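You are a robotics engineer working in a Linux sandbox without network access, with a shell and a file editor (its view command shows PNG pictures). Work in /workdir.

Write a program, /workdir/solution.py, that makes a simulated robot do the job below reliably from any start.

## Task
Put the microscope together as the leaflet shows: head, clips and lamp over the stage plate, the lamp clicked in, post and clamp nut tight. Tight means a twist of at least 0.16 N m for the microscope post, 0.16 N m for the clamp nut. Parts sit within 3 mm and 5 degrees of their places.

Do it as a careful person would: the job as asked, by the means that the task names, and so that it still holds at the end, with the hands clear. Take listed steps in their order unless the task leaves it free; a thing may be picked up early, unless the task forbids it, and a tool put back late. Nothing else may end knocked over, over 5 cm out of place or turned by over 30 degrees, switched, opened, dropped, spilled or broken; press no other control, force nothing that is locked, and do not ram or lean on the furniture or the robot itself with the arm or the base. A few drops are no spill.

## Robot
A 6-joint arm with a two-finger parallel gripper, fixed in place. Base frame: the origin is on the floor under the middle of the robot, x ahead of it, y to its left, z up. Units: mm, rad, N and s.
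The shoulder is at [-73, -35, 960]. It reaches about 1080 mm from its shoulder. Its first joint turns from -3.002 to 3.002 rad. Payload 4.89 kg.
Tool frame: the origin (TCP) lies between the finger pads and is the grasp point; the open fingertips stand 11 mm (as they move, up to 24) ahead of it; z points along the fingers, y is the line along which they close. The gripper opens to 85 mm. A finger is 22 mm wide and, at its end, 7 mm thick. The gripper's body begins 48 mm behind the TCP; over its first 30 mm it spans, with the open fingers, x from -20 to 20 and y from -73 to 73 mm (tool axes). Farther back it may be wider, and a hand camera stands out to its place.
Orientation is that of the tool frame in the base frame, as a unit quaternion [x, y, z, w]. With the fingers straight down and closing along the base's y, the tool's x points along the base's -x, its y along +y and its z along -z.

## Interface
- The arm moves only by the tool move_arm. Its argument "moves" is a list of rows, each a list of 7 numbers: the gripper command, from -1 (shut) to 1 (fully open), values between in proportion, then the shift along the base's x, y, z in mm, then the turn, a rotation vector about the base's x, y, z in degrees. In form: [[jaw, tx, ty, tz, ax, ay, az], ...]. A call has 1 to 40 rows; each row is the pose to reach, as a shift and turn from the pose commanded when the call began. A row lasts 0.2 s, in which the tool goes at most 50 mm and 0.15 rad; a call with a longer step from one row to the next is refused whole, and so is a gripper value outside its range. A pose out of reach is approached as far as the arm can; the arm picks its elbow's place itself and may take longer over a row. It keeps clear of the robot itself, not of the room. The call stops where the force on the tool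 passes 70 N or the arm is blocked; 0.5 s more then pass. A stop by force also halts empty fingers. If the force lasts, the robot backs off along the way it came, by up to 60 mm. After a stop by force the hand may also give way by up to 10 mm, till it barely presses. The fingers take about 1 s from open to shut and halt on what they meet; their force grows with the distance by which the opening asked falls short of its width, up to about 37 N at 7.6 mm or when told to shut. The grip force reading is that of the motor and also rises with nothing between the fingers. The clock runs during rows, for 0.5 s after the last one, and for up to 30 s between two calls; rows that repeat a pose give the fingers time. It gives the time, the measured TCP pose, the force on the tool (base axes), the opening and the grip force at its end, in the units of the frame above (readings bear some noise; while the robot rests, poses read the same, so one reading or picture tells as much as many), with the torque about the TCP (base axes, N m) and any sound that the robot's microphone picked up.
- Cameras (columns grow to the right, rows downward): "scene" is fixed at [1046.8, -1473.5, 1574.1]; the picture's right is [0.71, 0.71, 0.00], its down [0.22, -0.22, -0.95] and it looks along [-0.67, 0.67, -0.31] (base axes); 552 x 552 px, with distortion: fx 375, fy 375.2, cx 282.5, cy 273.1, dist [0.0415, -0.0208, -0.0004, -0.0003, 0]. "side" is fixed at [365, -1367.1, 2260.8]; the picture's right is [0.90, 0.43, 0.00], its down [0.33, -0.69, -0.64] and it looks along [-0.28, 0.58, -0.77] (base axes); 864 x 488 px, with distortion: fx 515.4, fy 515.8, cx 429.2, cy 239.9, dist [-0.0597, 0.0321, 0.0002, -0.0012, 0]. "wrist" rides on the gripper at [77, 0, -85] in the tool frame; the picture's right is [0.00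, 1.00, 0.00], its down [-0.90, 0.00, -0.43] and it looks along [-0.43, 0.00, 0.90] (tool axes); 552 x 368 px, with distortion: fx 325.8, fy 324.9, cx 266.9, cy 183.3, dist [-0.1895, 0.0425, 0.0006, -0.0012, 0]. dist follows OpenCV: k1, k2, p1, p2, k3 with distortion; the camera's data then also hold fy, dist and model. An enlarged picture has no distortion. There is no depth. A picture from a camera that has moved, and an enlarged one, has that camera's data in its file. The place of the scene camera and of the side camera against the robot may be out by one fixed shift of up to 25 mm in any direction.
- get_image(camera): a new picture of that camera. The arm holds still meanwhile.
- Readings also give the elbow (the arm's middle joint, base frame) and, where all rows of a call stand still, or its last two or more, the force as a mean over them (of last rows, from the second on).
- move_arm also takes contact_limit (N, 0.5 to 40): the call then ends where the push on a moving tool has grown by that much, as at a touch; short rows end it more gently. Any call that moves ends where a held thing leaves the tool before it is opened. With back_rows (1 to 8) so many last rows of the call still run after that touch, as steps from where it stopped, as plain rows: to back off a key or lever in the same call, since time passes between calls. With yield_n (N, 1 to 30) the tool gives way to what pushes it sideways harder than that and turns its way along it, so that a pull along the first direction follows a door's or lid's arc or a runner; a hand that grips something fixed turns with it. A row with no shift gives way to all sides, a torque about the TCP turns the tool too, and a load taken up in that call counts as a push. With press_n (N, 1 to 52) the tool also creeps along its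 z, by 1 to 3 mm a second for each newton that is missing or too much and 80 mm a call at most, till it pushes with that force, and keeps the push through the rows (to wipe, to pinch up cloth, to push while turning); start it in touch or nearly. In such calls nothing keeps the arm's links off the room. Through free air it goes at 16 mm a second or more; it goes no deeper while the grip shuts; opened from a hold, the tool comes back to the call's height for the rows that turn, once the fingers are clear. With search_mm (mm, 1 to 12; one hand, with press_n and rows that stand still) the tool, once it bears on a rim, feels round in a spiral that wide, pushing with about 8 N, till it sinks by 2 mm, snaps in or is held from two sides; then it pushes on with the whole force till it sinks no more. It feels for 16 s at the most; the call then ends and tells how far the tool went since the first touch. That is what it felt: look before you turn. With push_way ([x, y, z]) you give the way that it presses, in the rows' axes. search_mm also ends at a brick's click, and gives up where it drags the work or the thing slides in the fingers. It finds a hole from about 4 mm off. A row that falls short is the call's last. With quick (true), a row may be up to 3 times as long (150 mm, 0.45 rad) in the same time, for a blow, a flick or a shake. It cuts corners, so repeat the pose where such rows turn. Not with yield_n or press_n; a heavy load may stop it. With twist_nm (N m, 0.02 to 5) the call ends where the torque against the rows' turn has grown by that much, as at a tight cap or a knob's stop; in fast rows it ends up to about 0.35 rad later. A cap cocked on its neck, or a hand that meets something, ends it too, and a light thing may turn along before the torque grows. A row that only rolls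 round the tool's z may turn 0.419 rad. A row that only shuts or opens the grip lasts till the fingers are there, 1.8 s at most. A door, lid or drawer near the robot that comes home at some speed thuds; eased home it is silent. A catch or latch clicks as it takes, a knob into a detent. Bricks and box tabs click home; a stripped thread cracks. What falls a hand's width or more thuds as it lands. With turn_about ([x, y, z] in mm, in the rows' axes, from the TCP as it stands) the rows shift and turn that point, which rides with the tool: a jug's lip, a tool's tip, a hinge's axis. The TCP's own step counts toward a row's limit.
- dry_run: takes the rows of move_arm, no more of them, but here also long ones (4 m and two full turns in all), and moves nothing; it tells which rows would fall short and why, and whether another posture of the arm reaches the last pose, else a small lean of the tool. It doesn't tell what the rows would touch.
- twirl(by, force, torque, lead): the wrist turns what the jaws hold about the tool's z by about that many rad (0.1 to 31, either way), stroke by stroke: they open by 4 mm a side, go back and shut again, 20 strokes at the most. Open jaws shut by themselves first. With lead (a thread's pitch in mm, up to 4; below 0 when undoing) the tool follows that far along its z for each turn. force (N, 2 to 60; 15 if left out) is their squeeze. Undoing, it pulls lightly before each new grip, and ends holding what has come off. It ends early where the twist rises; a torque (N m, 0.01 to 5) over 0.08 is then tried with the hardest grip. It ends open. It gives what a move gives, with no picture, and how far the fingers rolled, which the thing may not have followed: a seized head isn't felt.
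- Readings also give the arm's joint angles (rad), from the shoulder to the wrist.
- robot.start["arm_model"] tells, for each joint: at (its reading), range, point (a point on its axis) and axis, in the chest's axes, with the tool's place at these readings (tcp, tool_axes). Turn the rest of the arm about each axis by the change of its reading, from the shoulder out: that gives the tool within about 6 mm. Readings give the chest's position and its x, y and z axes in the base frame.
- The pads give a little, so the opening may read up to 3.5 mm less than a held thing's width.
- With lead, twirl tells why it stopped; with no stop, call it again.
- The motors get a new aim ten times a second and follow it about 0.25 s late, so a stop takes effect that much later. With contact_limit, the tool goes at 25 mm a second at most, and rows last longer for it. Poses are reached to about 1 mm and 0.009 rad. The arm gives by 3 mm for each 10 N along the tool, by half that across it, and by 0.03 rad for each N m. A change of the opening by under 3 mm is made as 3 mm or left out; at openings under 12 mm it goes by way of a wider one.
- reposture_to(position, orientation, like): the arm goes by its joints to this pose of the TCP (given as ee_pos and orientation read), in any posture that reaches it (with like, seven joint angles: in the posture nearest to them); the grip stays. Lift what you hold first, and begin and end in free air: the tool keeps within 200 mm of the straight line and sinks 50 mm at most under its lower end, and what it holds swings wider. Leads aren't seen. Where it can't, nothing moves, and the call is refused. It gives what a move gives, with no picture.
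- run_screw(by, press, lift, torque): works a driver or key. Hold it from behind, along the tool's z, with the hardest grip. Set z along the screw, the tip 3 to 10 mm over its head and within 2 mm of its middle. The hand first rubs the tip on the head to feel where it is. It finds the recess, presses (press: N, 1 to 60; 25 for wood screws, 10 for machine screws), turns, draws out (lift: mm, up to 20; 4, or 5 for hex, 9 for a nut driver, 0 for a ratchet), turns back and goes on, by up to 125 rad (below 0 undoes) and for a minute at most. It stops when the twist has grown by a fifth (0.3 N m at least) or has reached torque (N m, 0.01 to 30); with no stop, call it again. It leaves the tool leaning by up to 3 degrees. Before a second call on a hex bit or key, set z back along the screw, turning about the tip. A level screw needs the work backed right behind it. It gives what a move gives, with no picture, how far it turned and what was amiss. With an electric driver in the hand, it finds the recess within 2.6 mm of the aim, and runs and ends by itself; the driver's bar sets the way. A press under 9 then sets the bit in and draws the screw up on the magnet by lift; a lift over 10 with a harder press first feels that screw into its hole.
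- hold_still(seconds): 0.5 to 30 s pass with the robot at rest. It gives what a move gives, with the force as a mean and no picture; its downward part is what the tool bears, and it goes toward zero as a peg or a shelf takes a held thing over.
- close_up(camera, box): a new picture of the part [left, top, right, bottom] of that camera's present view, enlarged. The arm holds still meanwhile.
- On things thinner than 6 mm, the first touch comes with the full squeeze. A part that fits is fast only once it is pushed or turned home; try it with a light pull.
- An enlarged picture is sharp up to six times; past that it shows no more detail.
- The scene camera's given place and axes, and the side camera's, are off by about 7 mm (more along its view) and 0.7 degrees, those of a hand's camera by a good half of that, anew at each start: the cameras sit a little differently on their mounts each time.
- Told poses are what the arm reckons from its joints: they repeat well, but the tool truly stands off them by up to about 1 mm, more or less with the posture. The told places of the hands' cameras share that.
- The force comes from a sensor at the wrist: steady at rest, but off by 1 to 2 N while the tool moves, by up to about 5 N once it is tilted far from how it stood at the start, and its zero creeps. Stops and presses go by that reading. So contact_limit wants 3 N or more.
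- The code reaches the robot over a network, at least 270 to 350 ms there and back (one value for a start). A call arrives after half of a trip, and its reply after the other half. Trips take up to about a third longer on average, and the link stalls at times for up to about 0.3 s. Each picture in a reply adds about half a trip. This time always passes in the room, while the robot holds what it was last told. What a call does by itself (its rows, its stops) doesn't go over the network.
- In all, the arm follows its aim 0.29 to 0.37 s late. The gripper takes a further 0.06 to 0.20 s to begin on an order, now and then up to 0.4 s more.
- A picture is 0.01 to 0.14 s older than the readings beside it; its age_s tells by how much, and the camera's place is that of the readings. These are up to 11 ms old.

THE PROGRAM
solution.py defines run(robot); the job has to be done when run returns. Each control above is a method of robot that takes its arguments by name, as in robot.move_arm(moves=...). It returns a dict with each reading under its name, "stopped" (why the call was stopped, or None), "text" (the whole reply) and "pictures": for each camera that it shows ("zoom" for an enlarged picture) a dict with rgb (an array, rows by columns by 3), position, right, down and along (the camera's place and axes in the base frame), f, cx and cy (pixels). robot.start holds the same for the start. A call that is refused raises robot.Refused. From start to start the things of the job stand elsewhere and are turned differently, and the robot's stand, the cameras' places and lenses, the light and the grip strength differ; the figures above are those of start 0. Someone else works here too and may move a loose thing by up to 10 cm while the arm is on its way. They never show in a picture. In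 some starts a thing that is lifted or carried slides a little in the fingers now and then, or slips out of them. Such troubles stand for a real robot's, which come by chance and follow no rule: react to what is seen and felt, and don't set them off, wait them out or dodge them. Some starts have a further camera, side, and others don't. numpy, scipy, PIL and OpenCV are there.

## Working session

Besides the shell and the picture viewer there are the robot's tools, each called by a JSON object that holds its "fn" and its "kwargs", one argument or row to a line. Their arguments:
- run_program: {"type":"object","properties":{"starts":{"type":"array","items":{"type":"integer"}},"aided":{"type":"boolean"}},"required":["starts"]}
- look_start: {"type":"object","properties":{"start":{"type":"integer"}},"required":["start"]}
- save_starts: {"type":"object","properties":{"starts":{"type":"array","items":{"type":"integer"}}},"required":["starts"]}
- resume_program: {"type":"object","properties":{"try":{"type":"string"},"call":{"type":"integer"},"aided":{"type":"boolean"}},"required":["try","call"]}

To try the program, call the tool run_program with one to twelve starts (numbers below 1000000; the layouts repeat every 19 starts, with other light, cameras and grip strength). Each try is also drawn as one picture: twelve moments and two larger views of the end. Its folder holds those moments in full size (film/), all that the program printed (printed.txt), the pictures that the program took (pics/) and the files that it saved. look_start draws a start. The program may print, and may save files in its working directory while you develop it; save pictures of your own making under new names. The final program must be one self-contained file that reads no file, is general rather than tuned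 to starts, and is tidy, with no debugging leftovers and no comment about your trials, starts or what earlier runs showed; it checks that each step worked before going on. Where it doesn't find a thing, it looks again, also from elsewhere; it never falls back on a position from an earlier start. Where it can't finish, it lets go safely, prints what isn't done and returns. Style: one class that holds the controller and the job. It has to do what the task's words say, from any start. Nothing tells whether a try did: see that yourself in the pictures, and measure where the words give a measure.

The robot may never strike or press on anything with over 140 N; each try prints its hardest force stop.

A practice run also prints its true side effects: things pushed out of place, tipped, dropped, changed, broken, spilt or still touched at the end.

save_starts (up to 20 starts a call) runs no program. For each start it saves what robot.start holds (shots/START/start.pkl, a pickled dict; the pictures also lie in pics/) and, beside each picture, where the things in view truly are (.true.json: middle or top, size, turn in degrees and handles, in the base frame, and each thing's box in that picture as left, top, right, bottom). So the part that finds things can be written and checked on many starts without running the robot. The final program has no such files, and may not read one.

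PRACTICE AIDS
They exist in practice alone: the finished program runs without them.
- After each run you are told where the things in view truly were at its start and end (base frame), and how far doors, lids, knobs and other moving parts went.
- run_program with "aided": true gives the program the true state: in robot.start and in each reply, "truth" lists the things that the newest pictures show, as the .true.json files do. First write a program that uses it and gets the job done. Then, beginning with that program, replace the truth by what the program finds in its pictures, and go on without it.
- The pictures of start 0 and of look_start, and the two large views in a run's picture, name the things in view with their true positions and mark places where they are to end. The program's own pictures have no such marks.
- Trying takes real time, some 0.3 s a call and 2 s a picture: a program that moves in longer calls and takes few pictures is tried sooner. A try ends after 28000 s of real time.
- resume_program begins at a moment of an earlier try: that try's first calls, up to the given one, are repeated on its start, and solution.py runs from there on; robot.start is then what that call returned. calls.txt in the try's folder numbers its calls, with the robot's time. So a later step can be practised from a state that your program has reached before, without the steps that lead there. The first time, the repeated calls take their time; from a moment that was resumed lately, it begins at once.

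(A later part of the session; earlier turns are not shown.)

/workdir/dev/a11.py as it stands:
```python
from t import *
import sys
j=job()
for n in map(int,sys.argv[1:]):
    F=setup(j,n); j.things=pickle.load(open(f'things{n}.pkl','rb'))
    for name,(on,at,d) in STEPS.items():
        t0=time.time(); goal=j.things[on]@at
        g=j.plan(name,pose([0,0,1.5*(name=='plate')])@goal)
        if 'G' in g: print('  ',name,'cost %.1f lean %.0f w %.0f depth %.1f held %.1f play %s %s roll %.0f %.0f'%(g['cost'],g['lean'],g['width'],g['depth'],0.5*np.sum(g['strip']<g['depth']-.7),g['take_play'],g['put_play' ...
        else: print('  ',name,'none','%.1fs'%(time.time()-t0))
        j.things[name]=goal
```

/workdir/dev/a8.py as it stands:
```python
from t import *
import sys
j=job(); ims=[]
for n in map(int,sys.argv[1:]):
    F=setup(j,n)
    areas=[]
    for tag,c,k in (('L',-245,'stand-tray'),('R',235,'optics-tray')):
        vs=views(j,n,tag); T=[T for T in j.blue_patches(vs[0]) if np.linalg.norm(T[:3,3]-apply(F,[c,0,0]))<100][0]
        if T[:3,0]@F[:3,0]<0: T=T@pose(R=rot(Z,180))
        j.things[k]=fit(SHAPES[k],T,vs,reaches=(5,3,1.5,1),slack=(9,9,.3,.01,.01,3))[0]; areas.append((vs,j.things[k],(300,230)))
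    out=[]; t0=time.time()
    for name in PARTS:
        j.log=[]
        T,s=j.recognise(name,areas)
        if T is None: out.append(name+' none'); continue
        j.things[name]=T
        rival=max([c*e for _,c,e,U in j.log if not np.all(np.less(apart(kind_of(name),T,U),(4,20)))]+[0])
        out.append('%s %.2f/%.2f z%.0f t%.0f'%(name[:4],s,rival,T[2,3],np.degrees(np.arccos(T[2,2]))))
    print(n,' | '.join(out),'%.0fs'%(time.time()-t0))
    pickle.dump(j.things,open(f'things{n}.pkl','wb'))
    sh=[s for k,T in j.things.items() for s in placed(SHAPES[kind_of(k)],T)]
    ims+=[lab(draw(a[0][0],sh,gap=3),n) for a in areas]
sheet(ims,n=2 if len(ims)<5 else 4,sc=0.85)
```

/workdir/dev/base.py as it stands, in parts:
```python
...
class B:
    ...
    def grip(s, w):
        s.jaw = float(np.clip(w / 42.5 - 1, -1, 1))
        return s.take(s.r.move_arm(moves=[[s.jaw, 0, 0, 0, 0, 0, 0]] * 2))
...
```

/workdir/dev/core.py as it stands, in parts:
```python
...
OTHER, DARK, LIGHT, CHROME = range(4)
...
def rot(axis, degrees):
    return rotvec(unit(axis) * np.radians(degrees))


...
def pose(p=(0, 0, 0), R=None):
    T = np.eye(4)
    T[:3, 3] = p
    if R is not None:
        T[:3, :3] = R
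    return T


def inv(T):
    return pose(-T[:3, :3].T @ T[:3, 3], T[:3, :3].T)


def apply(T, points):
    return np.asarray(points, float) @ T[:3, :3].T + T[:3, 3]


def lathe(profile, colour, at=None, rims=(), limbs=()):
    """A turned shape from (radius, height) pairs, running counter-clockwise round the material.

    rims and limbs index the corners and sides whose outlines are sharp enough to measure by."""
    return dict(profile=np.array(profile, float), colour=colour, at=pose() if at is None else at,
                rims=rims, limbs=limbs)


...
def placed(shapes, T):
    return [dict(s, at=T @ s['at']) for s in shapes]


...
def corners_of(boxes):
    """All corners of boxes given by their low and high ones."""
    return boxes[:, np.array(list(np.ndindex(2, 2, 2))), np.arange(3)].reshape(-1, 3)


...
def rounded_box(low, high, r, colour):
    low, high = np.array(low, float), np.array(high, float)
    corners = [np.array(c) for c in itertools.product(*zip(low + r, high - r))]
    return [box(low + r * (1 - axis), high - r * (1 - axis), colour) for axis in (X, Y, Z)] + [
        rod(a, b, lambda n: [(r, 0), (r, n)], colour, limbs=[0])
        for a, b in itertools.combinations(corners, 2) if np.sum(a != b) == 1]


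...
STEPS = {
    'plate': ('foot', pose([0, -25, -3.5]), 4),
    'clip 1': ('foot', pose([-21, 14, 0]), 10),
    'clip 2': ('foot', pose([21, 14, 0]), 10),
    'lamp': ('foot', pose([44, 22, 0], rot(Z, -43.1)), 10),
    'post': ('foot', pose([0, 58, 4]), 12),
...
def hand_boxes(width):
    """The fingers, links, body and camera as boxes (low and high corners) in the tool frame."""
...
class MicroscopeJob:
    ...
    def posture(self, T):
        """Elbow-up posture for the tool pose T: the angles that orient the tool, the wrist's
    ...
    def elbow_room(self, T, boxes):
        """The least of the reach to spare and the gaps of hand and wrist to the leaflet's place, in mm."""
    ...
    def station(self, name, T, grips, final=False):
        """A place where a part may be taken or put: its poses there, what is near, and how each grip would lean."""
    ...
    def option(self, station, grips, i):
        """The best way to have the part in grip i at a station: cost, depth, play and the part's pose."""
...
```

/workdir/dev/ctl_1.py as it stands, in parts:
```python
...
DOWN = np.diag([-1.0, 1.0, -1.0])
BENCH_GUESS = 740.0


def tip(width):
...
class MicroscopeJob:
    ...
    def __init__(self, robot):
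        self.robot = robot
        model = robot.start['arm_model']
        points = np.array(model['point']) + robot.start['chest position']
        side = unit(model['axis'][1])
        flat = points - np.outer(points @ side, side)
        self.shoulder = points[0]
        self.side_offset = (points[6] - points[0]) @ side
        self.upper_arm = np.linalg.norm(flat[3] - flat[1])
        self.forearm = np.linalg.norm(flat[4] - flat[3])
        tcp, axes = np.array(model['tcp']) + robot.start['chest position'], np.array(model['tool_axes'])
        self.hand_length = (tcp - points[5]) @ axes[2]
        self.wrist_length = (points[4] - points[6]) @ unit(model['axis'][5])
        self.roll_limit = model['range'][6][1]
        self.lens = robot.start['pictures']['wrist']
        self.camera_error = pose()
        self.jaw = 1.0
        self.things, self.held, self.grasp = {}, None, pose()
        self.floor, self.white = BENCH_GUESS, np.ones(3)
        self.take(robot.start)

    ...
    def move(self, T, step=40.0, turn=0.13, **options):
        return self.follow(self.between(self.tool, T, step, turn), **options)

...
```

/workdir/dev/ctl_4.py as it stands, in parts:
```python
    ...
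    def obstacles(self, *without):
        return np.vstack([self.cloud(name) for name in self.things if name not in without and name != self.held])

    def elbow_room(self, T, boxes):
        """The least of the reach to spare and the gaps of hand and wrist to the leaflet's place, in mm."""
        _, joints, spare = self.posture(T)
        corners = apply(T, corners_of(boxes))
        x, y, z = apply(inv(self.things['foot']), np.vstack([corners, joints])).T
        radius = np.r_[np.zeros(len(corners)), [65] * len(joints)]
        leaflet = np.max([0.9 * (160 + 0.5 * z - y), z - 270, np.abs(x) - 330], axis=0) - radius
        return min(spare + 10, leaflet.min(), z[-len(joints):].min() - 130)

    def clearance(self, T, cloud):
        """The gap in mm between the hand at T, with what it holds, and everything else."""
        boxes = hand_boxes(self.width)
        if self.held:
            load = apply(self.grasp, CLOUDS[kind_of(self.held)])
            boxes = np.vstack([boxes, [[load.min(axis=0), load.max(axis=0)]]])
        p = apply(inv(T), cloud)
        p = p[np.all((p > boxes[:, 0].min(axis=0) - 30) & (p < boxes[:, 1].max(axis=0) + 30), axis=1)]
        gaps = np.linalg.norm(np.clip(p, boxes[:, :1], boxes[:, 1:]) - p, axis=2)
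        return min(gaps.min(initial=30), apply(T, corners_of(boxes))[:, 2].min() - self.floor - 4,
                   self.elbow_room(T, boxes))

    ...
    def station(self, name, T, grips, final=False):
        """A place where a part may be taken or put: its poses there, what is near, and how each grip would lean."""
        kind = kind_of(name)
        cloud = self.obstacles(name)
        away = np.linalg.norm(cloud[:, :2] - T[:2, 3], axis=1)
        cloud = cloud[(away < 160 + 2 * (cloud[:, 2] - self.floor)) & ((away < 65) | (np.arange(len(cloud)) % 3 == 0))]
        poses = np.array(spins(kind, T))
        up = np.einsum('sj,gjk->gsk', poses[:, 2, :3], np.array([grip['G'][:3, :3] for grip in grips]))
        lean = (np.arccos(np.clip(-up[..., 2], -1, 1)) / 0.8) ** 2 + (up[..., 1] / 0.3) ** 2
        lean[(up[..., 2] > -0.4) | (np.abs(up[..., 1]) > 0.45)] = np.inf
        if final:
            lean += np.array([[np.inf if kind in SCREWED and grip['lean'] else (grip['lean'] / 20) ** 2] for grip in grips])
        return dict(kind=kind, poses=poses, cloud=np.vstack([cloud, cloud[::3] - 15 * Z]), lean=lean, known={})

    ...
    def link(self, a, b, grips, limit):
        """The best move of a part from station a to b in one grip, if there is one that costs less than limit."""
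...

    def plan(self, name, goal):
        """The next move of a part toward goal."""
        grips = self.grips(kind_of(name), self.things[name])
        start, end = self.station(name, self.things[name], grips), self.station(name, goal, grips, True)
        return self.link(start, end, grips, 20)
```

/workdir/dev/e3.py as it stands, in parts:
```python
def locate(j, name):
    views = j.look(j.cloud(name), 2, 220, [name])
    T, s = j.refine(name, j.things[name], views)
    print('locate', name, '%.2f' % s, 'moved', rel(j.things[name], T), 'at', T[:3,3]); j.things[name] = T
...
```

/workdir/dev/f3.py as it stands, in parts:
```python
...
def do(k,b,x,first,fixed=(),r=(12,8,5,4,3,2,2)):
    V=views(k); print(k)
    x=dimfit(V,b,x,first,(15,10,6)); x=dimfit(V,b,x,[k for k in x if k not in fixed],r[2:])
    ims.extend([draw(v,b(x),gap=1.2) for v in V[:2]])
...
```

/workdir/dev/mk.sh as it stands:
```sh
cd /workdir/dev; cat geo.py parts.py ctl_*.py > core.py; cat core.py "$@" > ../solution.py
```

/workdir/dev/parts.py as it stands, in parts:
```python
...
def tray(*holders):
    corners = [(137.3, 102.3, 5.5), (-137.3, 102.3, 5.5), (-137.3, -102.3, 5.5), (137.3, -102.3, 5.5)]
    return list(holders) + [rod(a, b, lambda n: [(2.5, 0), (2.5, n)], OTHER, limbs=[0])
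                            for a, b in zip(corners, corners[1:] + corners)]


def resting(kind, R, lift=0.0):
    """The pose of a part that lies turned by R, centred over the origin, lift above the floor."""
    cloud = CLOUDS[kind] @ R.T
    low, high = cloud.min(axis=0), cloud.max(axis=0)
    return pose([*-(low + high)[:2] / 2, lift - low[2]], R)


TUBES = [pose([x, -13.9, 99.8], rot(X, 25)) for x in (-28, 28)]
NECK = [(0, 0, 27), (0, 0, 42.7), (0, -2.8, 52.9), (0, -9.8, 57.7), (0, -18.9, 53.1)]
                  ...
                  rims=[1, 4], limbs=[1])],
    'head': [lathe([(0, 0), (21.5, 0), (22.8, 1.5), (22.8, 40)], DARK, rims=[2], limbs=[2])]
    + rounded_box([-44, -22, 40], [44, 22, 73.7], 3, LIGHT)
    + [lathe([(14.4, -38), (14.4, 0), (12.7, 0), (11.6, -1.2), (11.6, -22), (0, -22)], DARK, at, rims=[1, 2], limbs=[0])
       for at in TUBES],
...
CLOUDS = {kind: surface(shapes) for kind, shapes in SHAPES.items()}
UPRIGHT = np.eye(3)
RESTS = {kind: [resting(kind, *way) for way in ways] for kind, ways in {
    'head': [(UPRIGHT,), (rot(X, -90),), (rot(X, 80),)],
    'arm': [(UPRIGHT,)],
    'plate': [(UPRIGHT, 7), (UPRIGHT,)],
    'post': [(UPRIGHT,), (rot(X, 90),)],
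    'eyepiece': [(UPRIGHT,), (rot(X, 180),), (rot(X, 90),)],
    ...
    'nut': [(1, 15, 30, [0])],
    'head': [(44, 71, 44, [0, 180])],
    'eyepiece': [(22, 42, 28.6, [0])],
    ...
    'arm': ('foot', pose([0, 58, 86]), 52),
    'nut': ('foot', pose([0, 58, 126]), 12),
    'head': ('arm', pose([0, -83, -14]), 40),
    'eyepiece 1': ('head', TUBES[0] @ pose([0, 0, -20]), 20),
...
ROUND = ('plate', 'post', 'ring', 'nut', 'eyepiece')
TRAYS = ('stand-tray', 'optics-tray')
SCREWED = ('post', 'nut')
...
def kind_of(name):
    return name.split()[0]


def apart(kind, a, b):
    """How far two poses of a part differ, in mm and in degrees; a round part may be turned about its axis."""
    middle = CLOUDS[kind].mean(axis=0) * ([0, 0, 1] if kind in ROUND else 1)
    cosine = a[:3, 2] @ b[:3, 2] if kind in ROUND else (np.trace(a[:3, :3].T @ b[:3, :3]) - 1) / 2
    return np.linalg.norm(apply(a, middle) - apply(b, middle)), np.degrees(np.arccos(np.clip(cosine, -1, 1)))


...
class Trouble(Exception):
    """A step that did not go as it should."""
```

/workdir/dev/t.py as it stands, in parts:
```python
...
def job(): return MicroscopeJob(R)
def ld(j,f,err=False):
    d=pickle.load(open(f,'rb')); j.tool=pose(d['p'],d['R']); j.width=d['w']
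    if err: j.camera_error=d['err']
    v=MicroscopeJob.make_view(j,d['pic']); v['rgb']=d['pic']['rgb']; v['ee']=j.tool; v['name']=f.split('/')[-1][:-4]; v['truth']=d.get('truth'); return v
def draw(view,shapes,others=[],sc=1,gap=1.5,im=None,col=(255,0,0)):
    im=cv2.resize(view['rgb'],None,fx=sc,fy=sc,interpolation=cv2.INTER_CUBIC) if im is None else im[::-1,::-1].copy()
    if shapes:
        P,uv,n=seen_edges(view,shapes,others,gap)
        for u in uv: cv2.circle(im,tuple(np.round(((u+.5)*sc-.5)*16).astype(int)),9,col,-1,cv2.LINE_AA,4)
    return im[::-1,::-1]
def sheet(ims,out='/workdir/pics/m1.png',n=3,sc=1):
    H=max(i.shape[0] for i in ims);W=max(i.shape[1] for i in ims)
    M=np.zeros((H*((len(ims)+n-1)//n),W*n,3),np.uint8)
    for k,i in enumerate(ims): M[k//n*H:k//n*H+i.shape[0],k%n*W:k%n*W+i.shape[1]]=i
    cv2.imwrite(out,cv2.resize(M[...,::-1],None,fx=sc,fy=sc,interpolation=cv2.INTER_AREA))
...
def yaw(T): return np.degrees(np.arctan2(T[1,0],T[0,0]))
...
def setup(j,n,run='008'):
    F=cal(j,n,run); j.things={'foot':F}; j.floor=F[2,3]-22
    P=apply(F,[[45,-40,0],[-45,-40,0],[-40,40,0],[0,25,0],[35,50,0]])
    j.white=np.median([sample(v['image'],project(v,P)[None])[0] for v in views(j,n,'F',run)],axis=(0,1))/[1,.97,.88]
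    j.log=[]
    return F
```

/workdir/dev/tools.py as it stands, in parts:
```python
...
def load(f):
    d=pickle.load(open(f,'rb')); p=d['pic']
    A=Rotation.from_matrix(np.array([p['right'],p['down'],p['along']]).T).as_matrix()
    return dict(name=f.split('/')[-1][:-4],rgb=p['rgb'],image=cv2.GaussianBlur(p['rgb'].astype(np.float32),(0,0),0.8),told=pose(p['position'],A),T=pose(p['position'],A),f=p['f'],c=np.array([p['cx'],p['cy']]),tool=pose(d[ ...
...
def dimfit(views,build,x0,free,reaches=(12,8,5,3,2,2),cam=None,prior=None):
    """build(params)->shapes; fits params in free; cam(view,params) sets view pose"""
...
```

View /workdir/pics/m1.png

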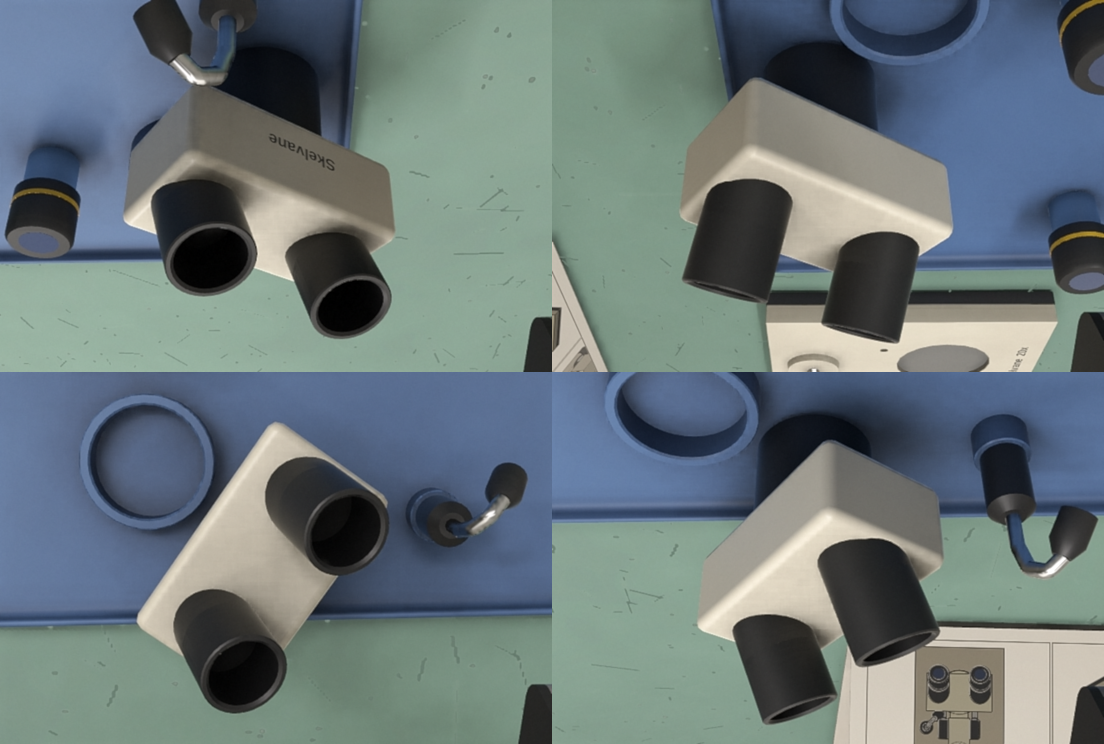

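```bash
cd /workdir/dev; cat > a14.py <<'E'
from t import *
from tools import dimfit
j=job()
V=[ld(j,f'/workdir/runs/013_start2/v{n}.pkl',True) for n in ('222_head','224_head','230_head')]
W=[ld(j,f'/workdir/runs/013_start2/v{n}.pkl',True) for n in ('241_head','243_head')]
j.camera_error=pose()
src=open('f4.py').read()
ns={}
exec(src.replace("\ndo(","\n#do(").replace('\nsheet(','\n#'),ns)
U=ns['views']('head')
def head(x,p):
    s=[lathe([(0,0),(x['r']-1,0),(x['r'],1),(x['r'],x['z0'])],DARK,rims=[2],limbs=[2])]+rounded_box([-x['w'],-x['d0'],x['z0']],[x['w'],x['d1'],x['z1']],x['rr'],LIGHT)
    for sg in(-1,1): s.append(lathe([(x['tr'],-40),(x['tr'],0),(x['ti'],0),(x['ti'],-22),(0,-22)],DARK,pose([sg*x['tx'],x['ty'],x['tz']],rot(X,x['a'])),rims=[1,2],limbs=[0]))
    return placed(s,pose([x[p+'x'],x[p+'y'],x[p+'z']],rot(Z,x[p+'yaw'])))
x=dict(x=570,y=418,z=744,yaw=-170,r=22.8,z0=38,z1=74,w=44,d0=25,d1=25,rr=4,tr=14.4,ti=12,tx=28,ty=-13.9,tz=99.8,a=25,Wx=340.3,Wy=536.3,Wz=836,Wyaw=-43)
for vs in (U,V[:2]):
    x=dimfit(vs,lambda x:head(x,''),x,['x','y','yaw'],(10,6,4,3))
    y=dimfit(vs,lambda x:head(x,''),x,['x','y','yaw','r','z0','z1','w','d0','d1','rr','tr','ti','tx','ty','tz','a'],(6,4,3,2,2))
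    if vs is U: ims=[draw(v,head(y,''),gap=2) for v in U]
    else: ims+=[draw(v,head(y,''),gap=2) for v in vs]
w=dimfit(W,lambda x:head(x,'W'),y,['Wx','Wy','Wz','Wyaw'],(10,6,4,3,2))
ims+=[draw(v,head(w,'W'),gap=2) for v in W]
sheet(ims,n=3)
E
python a14.py
```

```text
rms px 0.519 inl 0.6 {'x': 570.55, 'y': 416.72, 'yaw': -170.32}
rms px 0.302 inl 0.74 {'x': 570.45, 'y': 417.19, 'yaw': -170.39, 'r': 22.78, 'z0': 38.26, 'z1': 73.11, 'w': 44.03, 'd0': 25.19, 'd1': 25.54, 'rr': 5.13, 'tr': 14.46, 'ti': 12.47, 'tx': 28.05, 'ty': -13.39, 'tz': 100.01, 'a': 24.18}
rms px 0.46 inl 0.63 {'x': 569.96, 'y': 417.03, 'yaw': -169.8}
rms px 0.257 inl 0.87 {'x': 570.04, 'y': 417.27, 'yaw': -169.95, 'r': 22.61, 'z0': 37.68, 'z1': 71.92, 'w': 43.69, 'd0': 24.31, 'd1': 24.64, 'rr': 2.55, 'tr': 14.54, 'ti': 11.77, 'tx': 28.0, 'ty': -13.67, 'tz': 99.04, 'a': 24.44}
rms px 0.303 inl 0.82 {'Wx': 342.08, 'Wy': 536.26, 'Wz': 835.97, 'Wyaw': -44.88}
```

View /workdir/pics/m1.png

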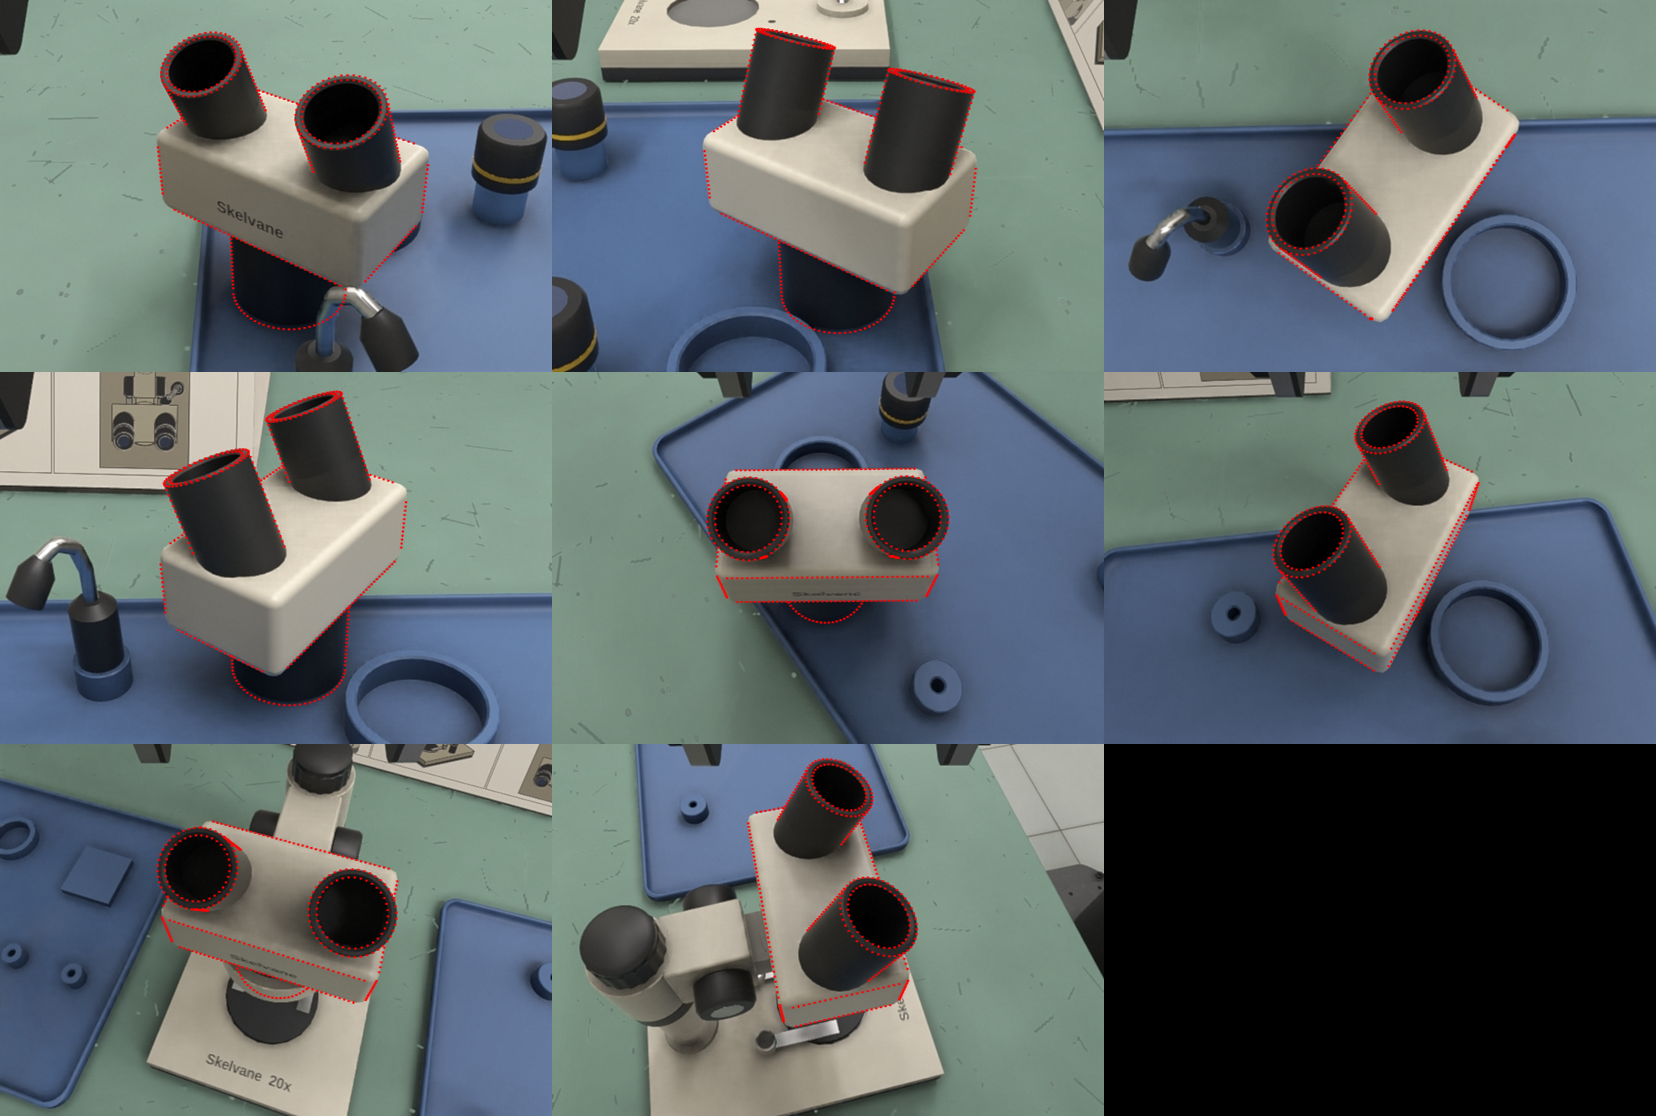

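```bash
cd /workdir/dev; python - <<'E'
import re
s=open('parts.py').read()
s=s.replace("pose([x, -13.9, 99.8], rot(X, 25))","pose([x, -13.6, 99.4], rot(X, 25))")
s=s.replace("lathe([(0, 0), (21.5, 0), (22.8, 1.5), (22.8, 40)], DARK, rims=[2], limbs=[2])","lathe([(0, 0), (21.7, 0), (22.7, 1), (22.7, 38)], DARK, rims=[2], limbs=[2])")
s=s.replace("rounded_box([-44, -22, 40], [44, 22, 73.7], 3, LIGHT)","rounded_box([-44, -25, 38], [44, 25, 72.3], 4, LIGHT)")
s=s.replace("[(14.4, -38), (14.4, 0), (12.7, 0), (11.6, -1.2), (11.6, -22), (0, -22)]","[(14.5, -38), (14.5, 0), (12, 0), (11.6, -0.5), (11.6, -22), (0, -22)]")
s=s.replace("'head': [(44, 71, 44, [0, 180])]","'head': [(42, 69, 50, [0, 180])]")
s=s.replace("pose([0, -83, -14]), 40)","pose([0, -83, -12]), 38)")
s=s.replace("pose([0, 58, 126]), 12)","pose([0, 58, 126.5]), 12)")
open('parts.py','w').write(s)
E
sh mk.sh; (python a8.py 0 1 3 5 6 > o1.txt &  python a8.py 7 9 11 15 16 > o2.txt; wait); cat o1.txt o2.txt | cut -c1-330
```

```text
0 head 0.67/0.14 z744 t0 | arm 0.49/0.12 z745 t0 | plat 0.76/0.00 z753 t0 | post 0.57/0.00 z745 t0 | eyep 0.74/0.64 z746 t0 | eyep 0.64/0.00 z745 t0 | ring 0.66/0.00 z746 t0 | nut 0.67/0.50 z746 t0 | lamp 0.51/0.00 z754 t89 | clip 0.81/0.79 z759 t2 | clip 0.79/0.58 z758 t3 16s
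1 head 0.64/0.24 z742 t0 | arm 0.55/0.00 z742 t0 | plat 0.70/0.00 z749 t0 | post 0.65/0.00 z742 t0 | eyep 0.80/0.77 z744 t0 | eyep 0.77/0.00 z743 t0 | ring 0.68/0.00 z743 t0 | nut 0.71/0.30 z742 t0 | lamp 0.58/0.00 z752 t89 | clip 0.80/0.64 z756 t2 | clip 0.64/0.53 z753 t19 13s
3 head 0.65/0.25 z744 t0 | arm 0.59/0.16 z743 t0 | plat 0.74/0.00 z749 t0 | post 0.67/0.00 z743 t0 | eyep 0.85/0.81 z744 t0 | eyep 0.81/0.00 z744 t0 | ring 0.68/0.00 z744 t0 | nut 0.66/0.54 z743 t0 | lamp 0.62/0.00 z753 t89 | clip 0.85/0.58 z756 t2 | clip 0.72/0.47 z753 t8 11s
5 head 0.70/0.31 z742 t0 | arm 0.55/0.00 z743 t0 | plat 0.81/0.00 z751 t0 | post 0.66/0.00 z743 t0 | eyep 0.85/0.83 z743 t0 | eyep 0.83/0.00 z743 t0 | ring 0.68/0.00 z744 t0 | nut 0.65/0.50 z744 t0 | lamp 0.58/0.00 z752 t90 | clip 0.81/0.70 z757 t1 | clip 0.70/0.48 z753 t8 12s
6 head 0.51/0.20 z743 t0 | arm 0.48/0.14 z744 t0 | plat 0.78/0.00 z753 t0 | post 0.49/0.00 z745 t0 | eyep 0.79/0.78 z745 t0 | eyep 0.78/0.00 z745 t0 | ring 0.63/0.00 z746 t0 | nut 0.66/0.48 z745 t0 | lamp 0.51/0.00 z752 t88 | clip 0.83/0.79 z758 t3 | clip 0.79/0.54 z759 t3 12s
7 head 0.78/0.00 z742 t0 | arm 0.60/0.00 z742 t0 | plat 0.75/0.00 z748 t0 | post 0.69/0.00 z742 t0 | eyep 0.84/0.79 z744 t0 | eyep 0.79/0.00 z744 t0 | ring 0.77/0.00 z742 t0 | nut 0.69/0.54 z742 t0 | lamp 0.44/0.17 z751 t83 | clip 0.83/0.81 z756 t1 | clip 0.81/0.61 z756 t1 14s
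9 head 0.58/0.24 z743 t0 | arm 0.56/0.00 z743 t0 | plat 0.79/0.00 z750 t0 | post 0.61/0.00 z743 t0 | eyep 0.74/0.73 z744 t0 | eyep 0.73/0.00 z745 t0 | ring 0.67/0.00 z744 t0 | nut 0.65/0.40 z743 t0 | lamp 0.49/0.18 z752 t87 | clip 0.79/0.77 z757 t3 | clip 0.77/0.55 z758 t1 13s
11 head 0.61/0.24 z743 t0 | arm 0.41/0.33 z744 t0 | plat 0.81/0.00 z753 t0 | post 0.61/0.00 z744 t0 | eyep 0.83/0.75 z745 t0 | eyep 0.75/0.00 z743 t0 | ring 0.72/0.00 z746 t0 | nut 0.71/0.51 z745 t0 | lamp 0.58/0.00 z752 t89 | clip 0.80/0.63 z758 t2 | clip 0.63/0.62 z751 t11 14s
15 head 0.62/0.25 z743 t0 | arm 0.59/0.18 z743 t0 | plat 0.80/0.00 z751 t0 | post 0.70/0.00 z743 t0 | eyep 0.87/0.84 z743 t0 | eyep 0.84/0.00 z743 t0 | ring 0.69/0.00 z744 t0 | nut 0.65/0.55 z744 t0 | lamp 0.55/0.00 z752 t89 | clip 0.79/0.61 z757 t2 | clip 0.64/0.46 z750 t11 12s
16 head 0.61/0.21 z743 t0 | arm 0.50/0.10 z744 t0 | plat 0.74/0.00 z752 t0 | post 0.54/0.13 z744 t0 | eyep 0.76/0.67 z745 t0 | eyep 0.67/0.00 z744 t0 | ring 0.67/0.00 z746 t0 | nut 0.59/0.42 z746 t0 | lamp 0.58/0.22 z753 t87 | clip 0.85/0.82 z758 t2 | clip 0.82/0.58 z758 t2 12s
```

```bash
cd /workdir/dev; (python a11.py 0 1 3 5 6 > o1.txt &  python a11.py 7 9 11 15 16 > o2.txt; wait); cat o1.txt o2.txt | awk '{ if ($1=="plate") print "--"; c=0; for(i=1;i<=NF;i++) if($i=="cost") c=$(i+1); if (c>4.5 || $0~/none/ || $1=="lamp") print }'
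```

```text
--
   plate cost 5.8 lean 0 w 58 depth -1.8 held 2.5 play 6 6 roll -5 1 8.4s
   lamp none 3.1s
--
   plate cost 5.8 lean 0 w 58 depth -1.8 held 2.5 play 6 6 roll -9 -6 7.8s
   lamp none 1.5s
--
   plate cost 5.9 lean 0 w 58 depth -1.8 held 2.5 play 6 6 roll -40 -7 7.7s
   lamp none 2.8s
--
   plate cost 5.8 lean 0 w 58 depth -1.8 held 2.5 play 6 6 roll 3 5 8.8s
   lamp none 2.9s
--
   plate cost 5.8 lean 0 w 58 depth -1.8 held 2.5 play 6 6 roll 12 -3 10.6s
   lamp cost 7.4 lean -38 w 18 depth -2.3 held 11.0 play 6 6 roll 26 -50 0.5s
--
   plate cost 5.8 lean 0 w 58 depth -1.8 held 2.5 play 6 6 roll -7 5 7.3s
   lamp cost 6.0 lean -30 w 18 depth -5.9 held 12.5 play 6 6 roll -45 -62 0.3s
--
   plate cost 5.9 lean 0 w 58 depth -1.8 held 2.5 play 6 6 roll 3 -9 8.4s
   lamp none 1.6s
   post none 0.0s
--
   plate cost 5.8 lean 0 w 58 depth -1.8 held 2.5 play 6 6 roll -9 8 9.3s
   clip 2 cost 8.2 lean -8 w 12 depth -1.9 held 4.0 play 2 6 roll -64 109 1.6s
   lamp none 2.9s
--
   plate cost 5.8 lean 0 w 58 depth -1.8 held 2.5 play 6 6 roll 3 -7 8.8s
   lamp none 1.6s
--
   plate cost 5.8 lean 0 w 58 depth -1.8 held 2.5 play 6 6 roll -7 -3 9.6s
   lamp none 0.6s
```

```bash
cd /workdir/dev; cat > a15.py <<'E'
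from t import *
import sys
j=job()
for n in map(int,sys.argv[1:]):
    F=setup(j,n); j.things=pickle.load(open(f'things{n}.pkl','rb'))
    for name in ('plate','clip 1','clip 2'): j.things[name]=F@STEPS[name][1]
    name='lamp'; T=j.things[name]; goal=F@STEPS[name][1]
    grips=j.grips('lamp',T); a=j.station(name,T,grips); b=j.station(name,goal,grips,True)
    print(n,'lamp x up',T[2,0].round(2),'axis yaw',np.degrees(np.arctan2(T[1,2],T[0,2])).round(),T[:3,3])
    seen=set()
    for i,g in enumerate(grips):
        if np.isfinite(a['lean'][i].min()+b['lean'][i].min()) and abs(g['G'][1,1])>0.999-0.004*0 or (np.isfinite(a['lean'][i].min()+b['lean'][i].min()) and 0):
            pass
        if np.isfinite(a['lean'][i].min()+b['lean'][i].min()):
            key=(g['width'],g['lean'],np.sign(g['G'][1,1]))
            if key in seen: continue
            seen.add(key)
            ta,pb=j.option(a,grips,i),j.option(b,grips,i)
            print('  w',g['width'],'lean',g['lean'],'y',np.sign(g['G'][1,1]),'take %.1f d %.1f'%ta[:2],'room %.0f'%j.elbow_room(T@g['G'],hand_boxes(60)),'spare %.0f'%j.posture(T@g['G'])[2],'| put %.1f d %.1f'%pb[:2],'room %.0f'%j.elbow_room(goal@g['G'],hand_boxes(60)),'spare %.0f'%j.posture(goal@g['G'])[2])
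E
python a15.py 1 16 | grep -v "w 5.4"
```

```text
1 lamp x up 1.0 axis yaw -3.0 [419.52 531.53 751.98]
  w 18 lean 22.5 y 1.0 take inf d 0.0 room -33 spare 13 | put inf d 0.0 room 92 spare 164
  w 18 lean 30.0 y 1.0 take inf d 0.0 room -13 spare 37 | put 3.3 d -7.3 room 68 spare 166
  w 18 lean 37.5 y 1.0 take inf d 0.0 room -3 spare 60 | put 4.9 d -8.5 room 41 spare 165
  w 18 lean 45.0 y 1.0 take inf d 0.0 room 9 spare 81 | put inf d 0.0 room 10 spare 160
  w 18 lean 52.5 y 1.0 take inf d 0.0 room 23 spare 102 | put inf d 0.0 room -25 spare 149
  w 18 lean 60.0 y 1.0 take inf d 0.0 room 34 spare 121 | put inf d 0.0 room -63 spare 131
  w 18 lean -60.0 y -1.0 take inf d 0.0 room 42 spare 150 | put inf d 0.0 room -73 spare 175
  w 18 lean -52.5 y -1.0 take inf d 0.0 room 13 spare 130 | put inf d 0.0 room -35 spare 173
  w 18 lean -45.0 y -1.0 take inf d 0.0 room -5 spare 109 | put inf d 0.0 room -0 spare 179
  w 18 lean -37.5 y -1.0 take inf d 0.0 room -27 spare 90 | put 4.4 d -8.3 room 32 spare 193
  w 18 lean -30.0 y -1.0 take inf d 0.0 room -31 spare 70 | put inf d 0.0 room 61 spare 215
  w 18 lean -22.5 y -1.0 take inf d 0.0 room -33 spare 69 | put inf d 0.0 room 92 spare 249
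16 lamp x up 0.99 axis yaw -15.0 [619.26 102.14 753.43]
  w 18 lean 22.5 y 1.0 take inf d 0.0 room -97 spare -43 | put inf d 0.0 room 91 spare 155
  w 18 lean 30.0 y 1.0 take inf d 0.0 room -80 spare -38 | put 3.3 d -7.3 room 67 spare 159
  w 18 lean 37.5 y 1.0 take inf d 0.0 room -57 spare -33 | put 4.9 d -8.5 room 40 spare 141
  w 18 lean 45.0 y 1.0 take inf d 0.0 room -25 spare -28 | put inf d 0.0 room 9 spare 127
  w 18 lean 52.5 y 1.0 take inf d 0.0 room -13 spare -23 | put inf d 0.0 room -25 spare 120
  w 18 lean 60.0 y 1.0 take inf d 0.0 room -8 spare -18 | put inf d 0.0 room -63 spare 124
  w 18 lean -60.0 y -1.0 take inf d 0.0 room 37 spare 202 | put inf d 0.0 room -73 spare 116
  w 18 lean -52.5 y -1.0 take inf d 0.0 room 3 spare 170 | put inf d 0.0 room -36 spare 112
  w 18 lean -45.0 y -1.0 take inf d 0.0 room -35 spare 140 | put inf d 0.0 room -1 spare 118
  w 18 lean -37.5 y -1.0 take inf d 0.0 room -70 spare 111 | put 4.4 d -8.3 room 31 spare 132
  w 18 lean -30.0 y -1.0 take inf d 0.0 room -87 spare 84 | put inf d 0.0 room 60 spare 154
  w 18 lean -22.5 y -1.0 take inf d 0.0 room -114 spare 59 | put inf d 0.0 room 86 spare 181
```

```bash
cd /workdir/dev; python - <<'E'
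s=open('ctl_4.py').read()
a=s.index("    def elbow_room"); b=s.index("    def clearance")
s=s[:a]+'''    def elbow_room(self, T, boxes):
        """The least of the reach to spare, the wrist's gap to bench and parts, and the gap to the leaflet."""
        _, joints, spare = self.posture(T)
        corners = apply(T, corners_of(boxes))
        x, y, z = apply(inv(self.things['foot']), np.vstack([corners, joints])).T
        radius = np.r_[np.zeros(len(corners)), [WRIST_RADIUS] * len(joints)]
        leaflet = np.max([0.9 * (160 + 0.5 * z - y), z - 270, np.abs(x) - 330], axis=0) - radius
        gaps = [joints[:, 2].min() - self.floor - 25]
        if gaps[0] < 320:
            gaps += [np.linalg.norm(joints - apply(P, MIDDLES[kind_of(name)]), axis=1).min() - RADII[kind_of(name)]
                     for name, P in self.things.items() if name in STEPS and name != self.held]
        return min(spare + 10, leaflet.min(), min(gaps) - WRIST_RADIUS)

'''+s[b:]
a=s.index("    def plan(")
s=s[:a]+'''    def lay_bys(self, name, rests):
        """Poses in which a part may be set down, in these rests, at the freest spot of each tray."""
        cloud = self.obstacles(name)[::2]
        poses = []
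        for tray_pose in (self.things[kind] for kind in TRAYS if kind in self.things):
            spots = apply(tray_pose, list(itertools.product(range(-100, 101, 10), range(-60, 61, 10), [0])))
            gaps = np.linalg.norm(spots[:, None, :2] - cloud[:, :2], axis=2)
            free = (gaps - 0.4 * (cloud[:, 2] - self.floor)).min(axis=1)
            far = np.maximum(0, np.linalg.norm((spots - self.shoulder)[:, :2], axis=1) - 720)
            best = np.argmax(free - far / 5)
            for rest in rests:
                alike = kind_of(name) in ROUND and abs(rest[2, 2]) > 0.99
                if np.linalg.norm(apply(rest, CLOUDS[kind_of(name)])[:, :2], axis=1).max() + 3 < gaps[best].min():
                    poses += [pose(spots[best], rot(Z, yaw)) @ rest for yaw in range(0, 360, 360 if alike else 30)]
        return poses

    def plan(self, name, goal):
        """The next move of a part toward goal: straight there, or to a place from where it is easier."""
        kind, T = kind_of(name), self.things[name]
        grips = self.grips(kind, T)
        start, end = self.station(name, T, grips), self.station(name, goal, grips, True)
        best = dict(self.link(start, end, grips, 14), name=name, aim='goal')
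        if best['cost'] < 8:
            return best
        if kind == 'clip' and T[2, 2] < -0.5:
            places = [(P, 'flip') for P in self.lay_bys(name, [resting(kind, rot(X, FLIP_ANGLE), 6)])]
        else:
            rests = [rest for rest in RESTS[kind] if rest[2, 2] > T[2, 2] - 0.2 and apply(rest, CLOUDS[kind])[:, 2].min() < 1]
            places = [(P, 'floor') for P in self.lay_bys(name, rests)]
        if kind == 'lamp' and 'optics-tray' in self.things:
            places += [(self.things['optics-tray'] @ pose(LAMP_HOLDER, rot(Z, yaw)), 'holder') for yaw in range(0, 360, 30)]
        total = best['cost'] if 'G' in best else 45
        for P, aim in places:
            middle = self.station(name, P, grips)
            first = self.link(start, middle, grips, min(14, total - 3))
            if 'G' in first:
                rest = 0 if aim == 'flip' else self.link(middle, end, grips, min(14, total - first['cost']))
                rest = rest and (rest['cost'] if 'G' in rest else 22 - 8 * P[2, 2] if P[2, 2] > T[2, 2] + 0.4 else np.inf)
                if first['cost'] + rest + 2 * (aim == 'holder') < total - 0.2:
                    best, total = dict(first, name=name, aim=aim), first['cost'] + rest + 2 * (aim == 'holder')
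        return best if 'G' in best else self.make_room(name)

    def make_room(self, name):
        """A move that takes the loose part nearest to this one out of the way."""
        here = self.cloud(name)[::4]
        gaps = {other: np.linalg.norm(self.cloud(other)[::4, None] - here, axis=2).min()
                for other in self.things if other in STEPS and other != name and other not in self.done}
        for other in sorted((other for other in gaps if gaps[other] < 45), key=gaps.get):
            self.locate(other)
            kind, T = kind_of(other), self.things[other]
            grips = self.grips(kind, T)
            start = self.station(other, T, grips)
            rests = [rest for rest in RESTS[kind] if abs(rest[2, 2] - T[2, 2]) < 0.2 and apply(rest, CLOUDS[kind])[:, 2].min() < 1]
            moves = [self.link(start, self.station(other, P, grips), grips, 14) for P in self.lay_bys(other, rests)
                     if np.linalg.norm(P[:3, 3] - T[:3, 3]) > 40]
            if any('G' in move for move in moves):
                return dict(min(moves, key=lambda move: move['cost']), name=other, aim='floor')
        raise Trouble('there is no way to grip it')
'''
s=s.replace("""            lean += np.array([[np.inf if kind in SCREWED and grip['lean'] else (grip['lean'] / 20) ** 2] for grip in grips])""",
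"""            lean += np.array([[np.inf if grip['width'] < 8 or kind in SCREWED and grip['lean']
                               else (grip['lean'] / (40 if kind == 'lamp' else 20)) ** 2] for grip in grips])""")
open('ctl_4.py','w').write(s)
s=open('parts.py').read()
s=s.replace("UPRIGHT = np.eye(3)\n","""MIDDLES = {kind: (cloud.min(axis=0) + cloud.max(axis=0)) / 2 for kind, cloud in CLOUDS.items()}
RADII = {kind: np.linalg.norm(cloud - MIDDLES[kind], axis=1).max() for kind, cloud in CLOUDS.items()}
UPRIGHT = np.eye(3)
""")
s=s.replace("TUBES = [","LAMP_HOLDER = (-65, 60, 13)\nFLIP_ANGLE = 84\nTUBES = [")
s=s.replace("""    middle = CLOUDS[kind].mean(axis=0) * ([0, 0, 1] if kind in ROUND else 1)
""","""    middle = MIDDLES[kind]
""")
open('parts.py','w').write(s)
s=open('ctl_1.py').read()
s=s.replace("BENCH_GUESS = 740.0\n","BENCH_GUESS = 740.0\nWRIST_RADIUS = 62.0\n")
s=s.replace("self.things, self.held, self.grasp = {}, None, pose()","self.things, self.done, self.held, self.grasp = {}, [], None, pose()")
open('ctl_1.py','w').write(s)
E
sh mk.sh; cat > a11.py <<'E'
from t import *
import sys
j=job(); j.locate=lambda n:None
for n in map(int,sys.argv[1:]):
    F=setup(j,n); j.things=pickle.load(open(f'things{n}.pkl','rb')); j.done=[]
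    if n in (11,15): T=j.things['clip 2']; c=apply(T,MIDDLES['clip']); j.things['clip 2']=pose([c[0],c[1],j.floor+4],rot(Z,yaw(T)+180))@RESTS['clip'][2]
    for name,(on,at,d) in STEPS.items():
        goal=j.things[on]@at
        for k in range(4):
            if name=='plate': break
            t0=time.time()
            try: g=j.plan(name,goal)
            except Trouble as e: print(n,name,e); break
            if k or g['aim']!='goal' or g['cost']>5 or name=='lamp':
                lean=[np.degrees(np.arccos(-(P@g['G'])[2,2])) for P in (g['take'],g['put'])]
                print(n,g['name'],g['aim'],'cost %.1f lean %.0f (%.0f %.0f) w %.0f held %.1f play %s %s'%(g['cost'],g['lean'],*lean,g['width'],0.5*np.sum(g['strip']<g['depth']-.7),g['take_play'],g['put_play']),apply(inv(F),g['put'][:3,3]).round(),'%.1fs'%(time.time()-t0))
            if g['aim']=='goal': break
            j.things[g['name']]=g['put'] if g['aim']!='flip' else pose([*g['put'][:2,3],j.floor+4],rot(Z,yaw(g['put'])))@RESTS['clip'][1]
        j.things[name]=goal; j.done.append(name)
E
(python a11.py 0 1 3 5 6 > o1.txt &  python a11.py 7 9 11 15 16 > o2.txt; wait); cat o1.txt o2.txt
```

```text
0 lamp floor cost 12.7 lean -52 (37 38) w 5 held 3.5 play 2 2 [239.  22. -10.] 16.2s
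0 lamp goal cost 4.9 lean -30 (60 30) w 18 held 9.5 play 6 6 [44. 22.  0.] 0.8s
1 lamp floor cost 2.8 lean -105 (16 15) w 18 held 20.5 play 3.5 6 [180.  33.  -9.] 17.0s
1 lamp goal cost 4.9 lean -38 (52 38) w 18 held 11.0 play 6 6 [44. 22.  0.] 0.8s
3 lamp floor cost 1.5 lean -90 (3 0) w 18 held 20.0 play 6 6 [179.  11. -10.] 16.2s
3 lamp goal cost 5.1 lean -38 (52 38) w 18 held 9.0 play 6 6 [44. 22.  0.] 1.3s
5 lamp floor cost 1.4 lean -90 (0 3) w 18 held 20.0 play 6 6 [170. -66. -11.] 15.0s
5 lamp goal cost 5.3 lean -45 (45 45) w 18 held 9.5 play 6 6 [44. 22.  0.] 0.4s
6 lamp goal cost 4.6 lean -30 (58 30) w 18 held 10.0 play 6 6 [44. 22.  0.] 1.0s
7 lamp goal cost 4.1 lean -30 (53 30) w 18 held 12.5 play 6 6 [44. 22.  0.] 0.7s
9 lamp goal cost 5.0 lean -38 (50 37) w 18 held 13.0 play 6 6 [44. 22. -0.] 0.8s
9 post floor cost 1.2 lean -8 (8 8) w 20 held 32.0 play 6 6 [-150.  -78.  -19.] 1.4s
9 post goal cost 0.9 lean 0 (0 0) w 20 held 31.5 play 6 6 [ 0. 58.  4.] 0.3s
11 ring floor cost 3.0 lean -8 (7 8) w 36 held 5.5 play 6 6 [132.  23. -20.] 10.8s
11 nut floor cost 1.6 lean 0 (0 0) w 30 held 11.5 play 6 6 [-161.  -78.  -19.] 3.6s
11 clip 2 flip cost 5.5 lean 128 (40 44) w 12 held 7.5 play 3.5 6 [-232.  -69.   31.] 1.0s
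11 clip 2 goal cost 2.8 lean 8 (9 8) w 12 held 7.5 play 6 6 [21. 14.  0.] 0.4s
11 eyepiece 2 floor cost 1.0 lean 0 (0 0) w 29 held 19.0 play 6 6 [327. -68. -20.] 14.8s
11 lamp floor cost 1.4 lean 90 (2 0) w 18 held 20.0 play 6 6 [-235.  -41.   -9.] 15.1s
11 lamp goal cost 5.2 lean -38 (52 38) w 18 held 11.0 play 6 6 [44. 22.  0.] 0.6s
15 clip 2 flip cost 5.6 lean 120 (48 36) w 12 held 4.5 play 6 6 [-161.  -77.   30.] 1.2s
15 clip 2 goal cost 2.7 lean 8 (9 8) w 12 held 7.5 play 6 6 [21. 14.  0.] 0.3s
15 lamp holder cost 5.3 lean -45 (44 45) w 18 held 11.5 play 3.5 6 [187.  67.  -6.] 7.8s
15 lamp goal cost 1.7 lean 0 (0 0) w 18 held 22.5 play 6 6 [44. 22.  0.] 1.2s
16 head floor cost 1.0 lean 0 (0 0) w 50 held 26.0 play 6 6 [230. -48. -18.] 2.4s
16 lamp holder cost 4.6 lean -52 (35 53) w 18 held 14.0 play 6 6 [182.  52.  -5.] 2.3s
16 lamp goal cost 1.2 lean 0 (0 0) w 18 held 22.5 play 6 6 [44. 22.  0.] 0.2s
```

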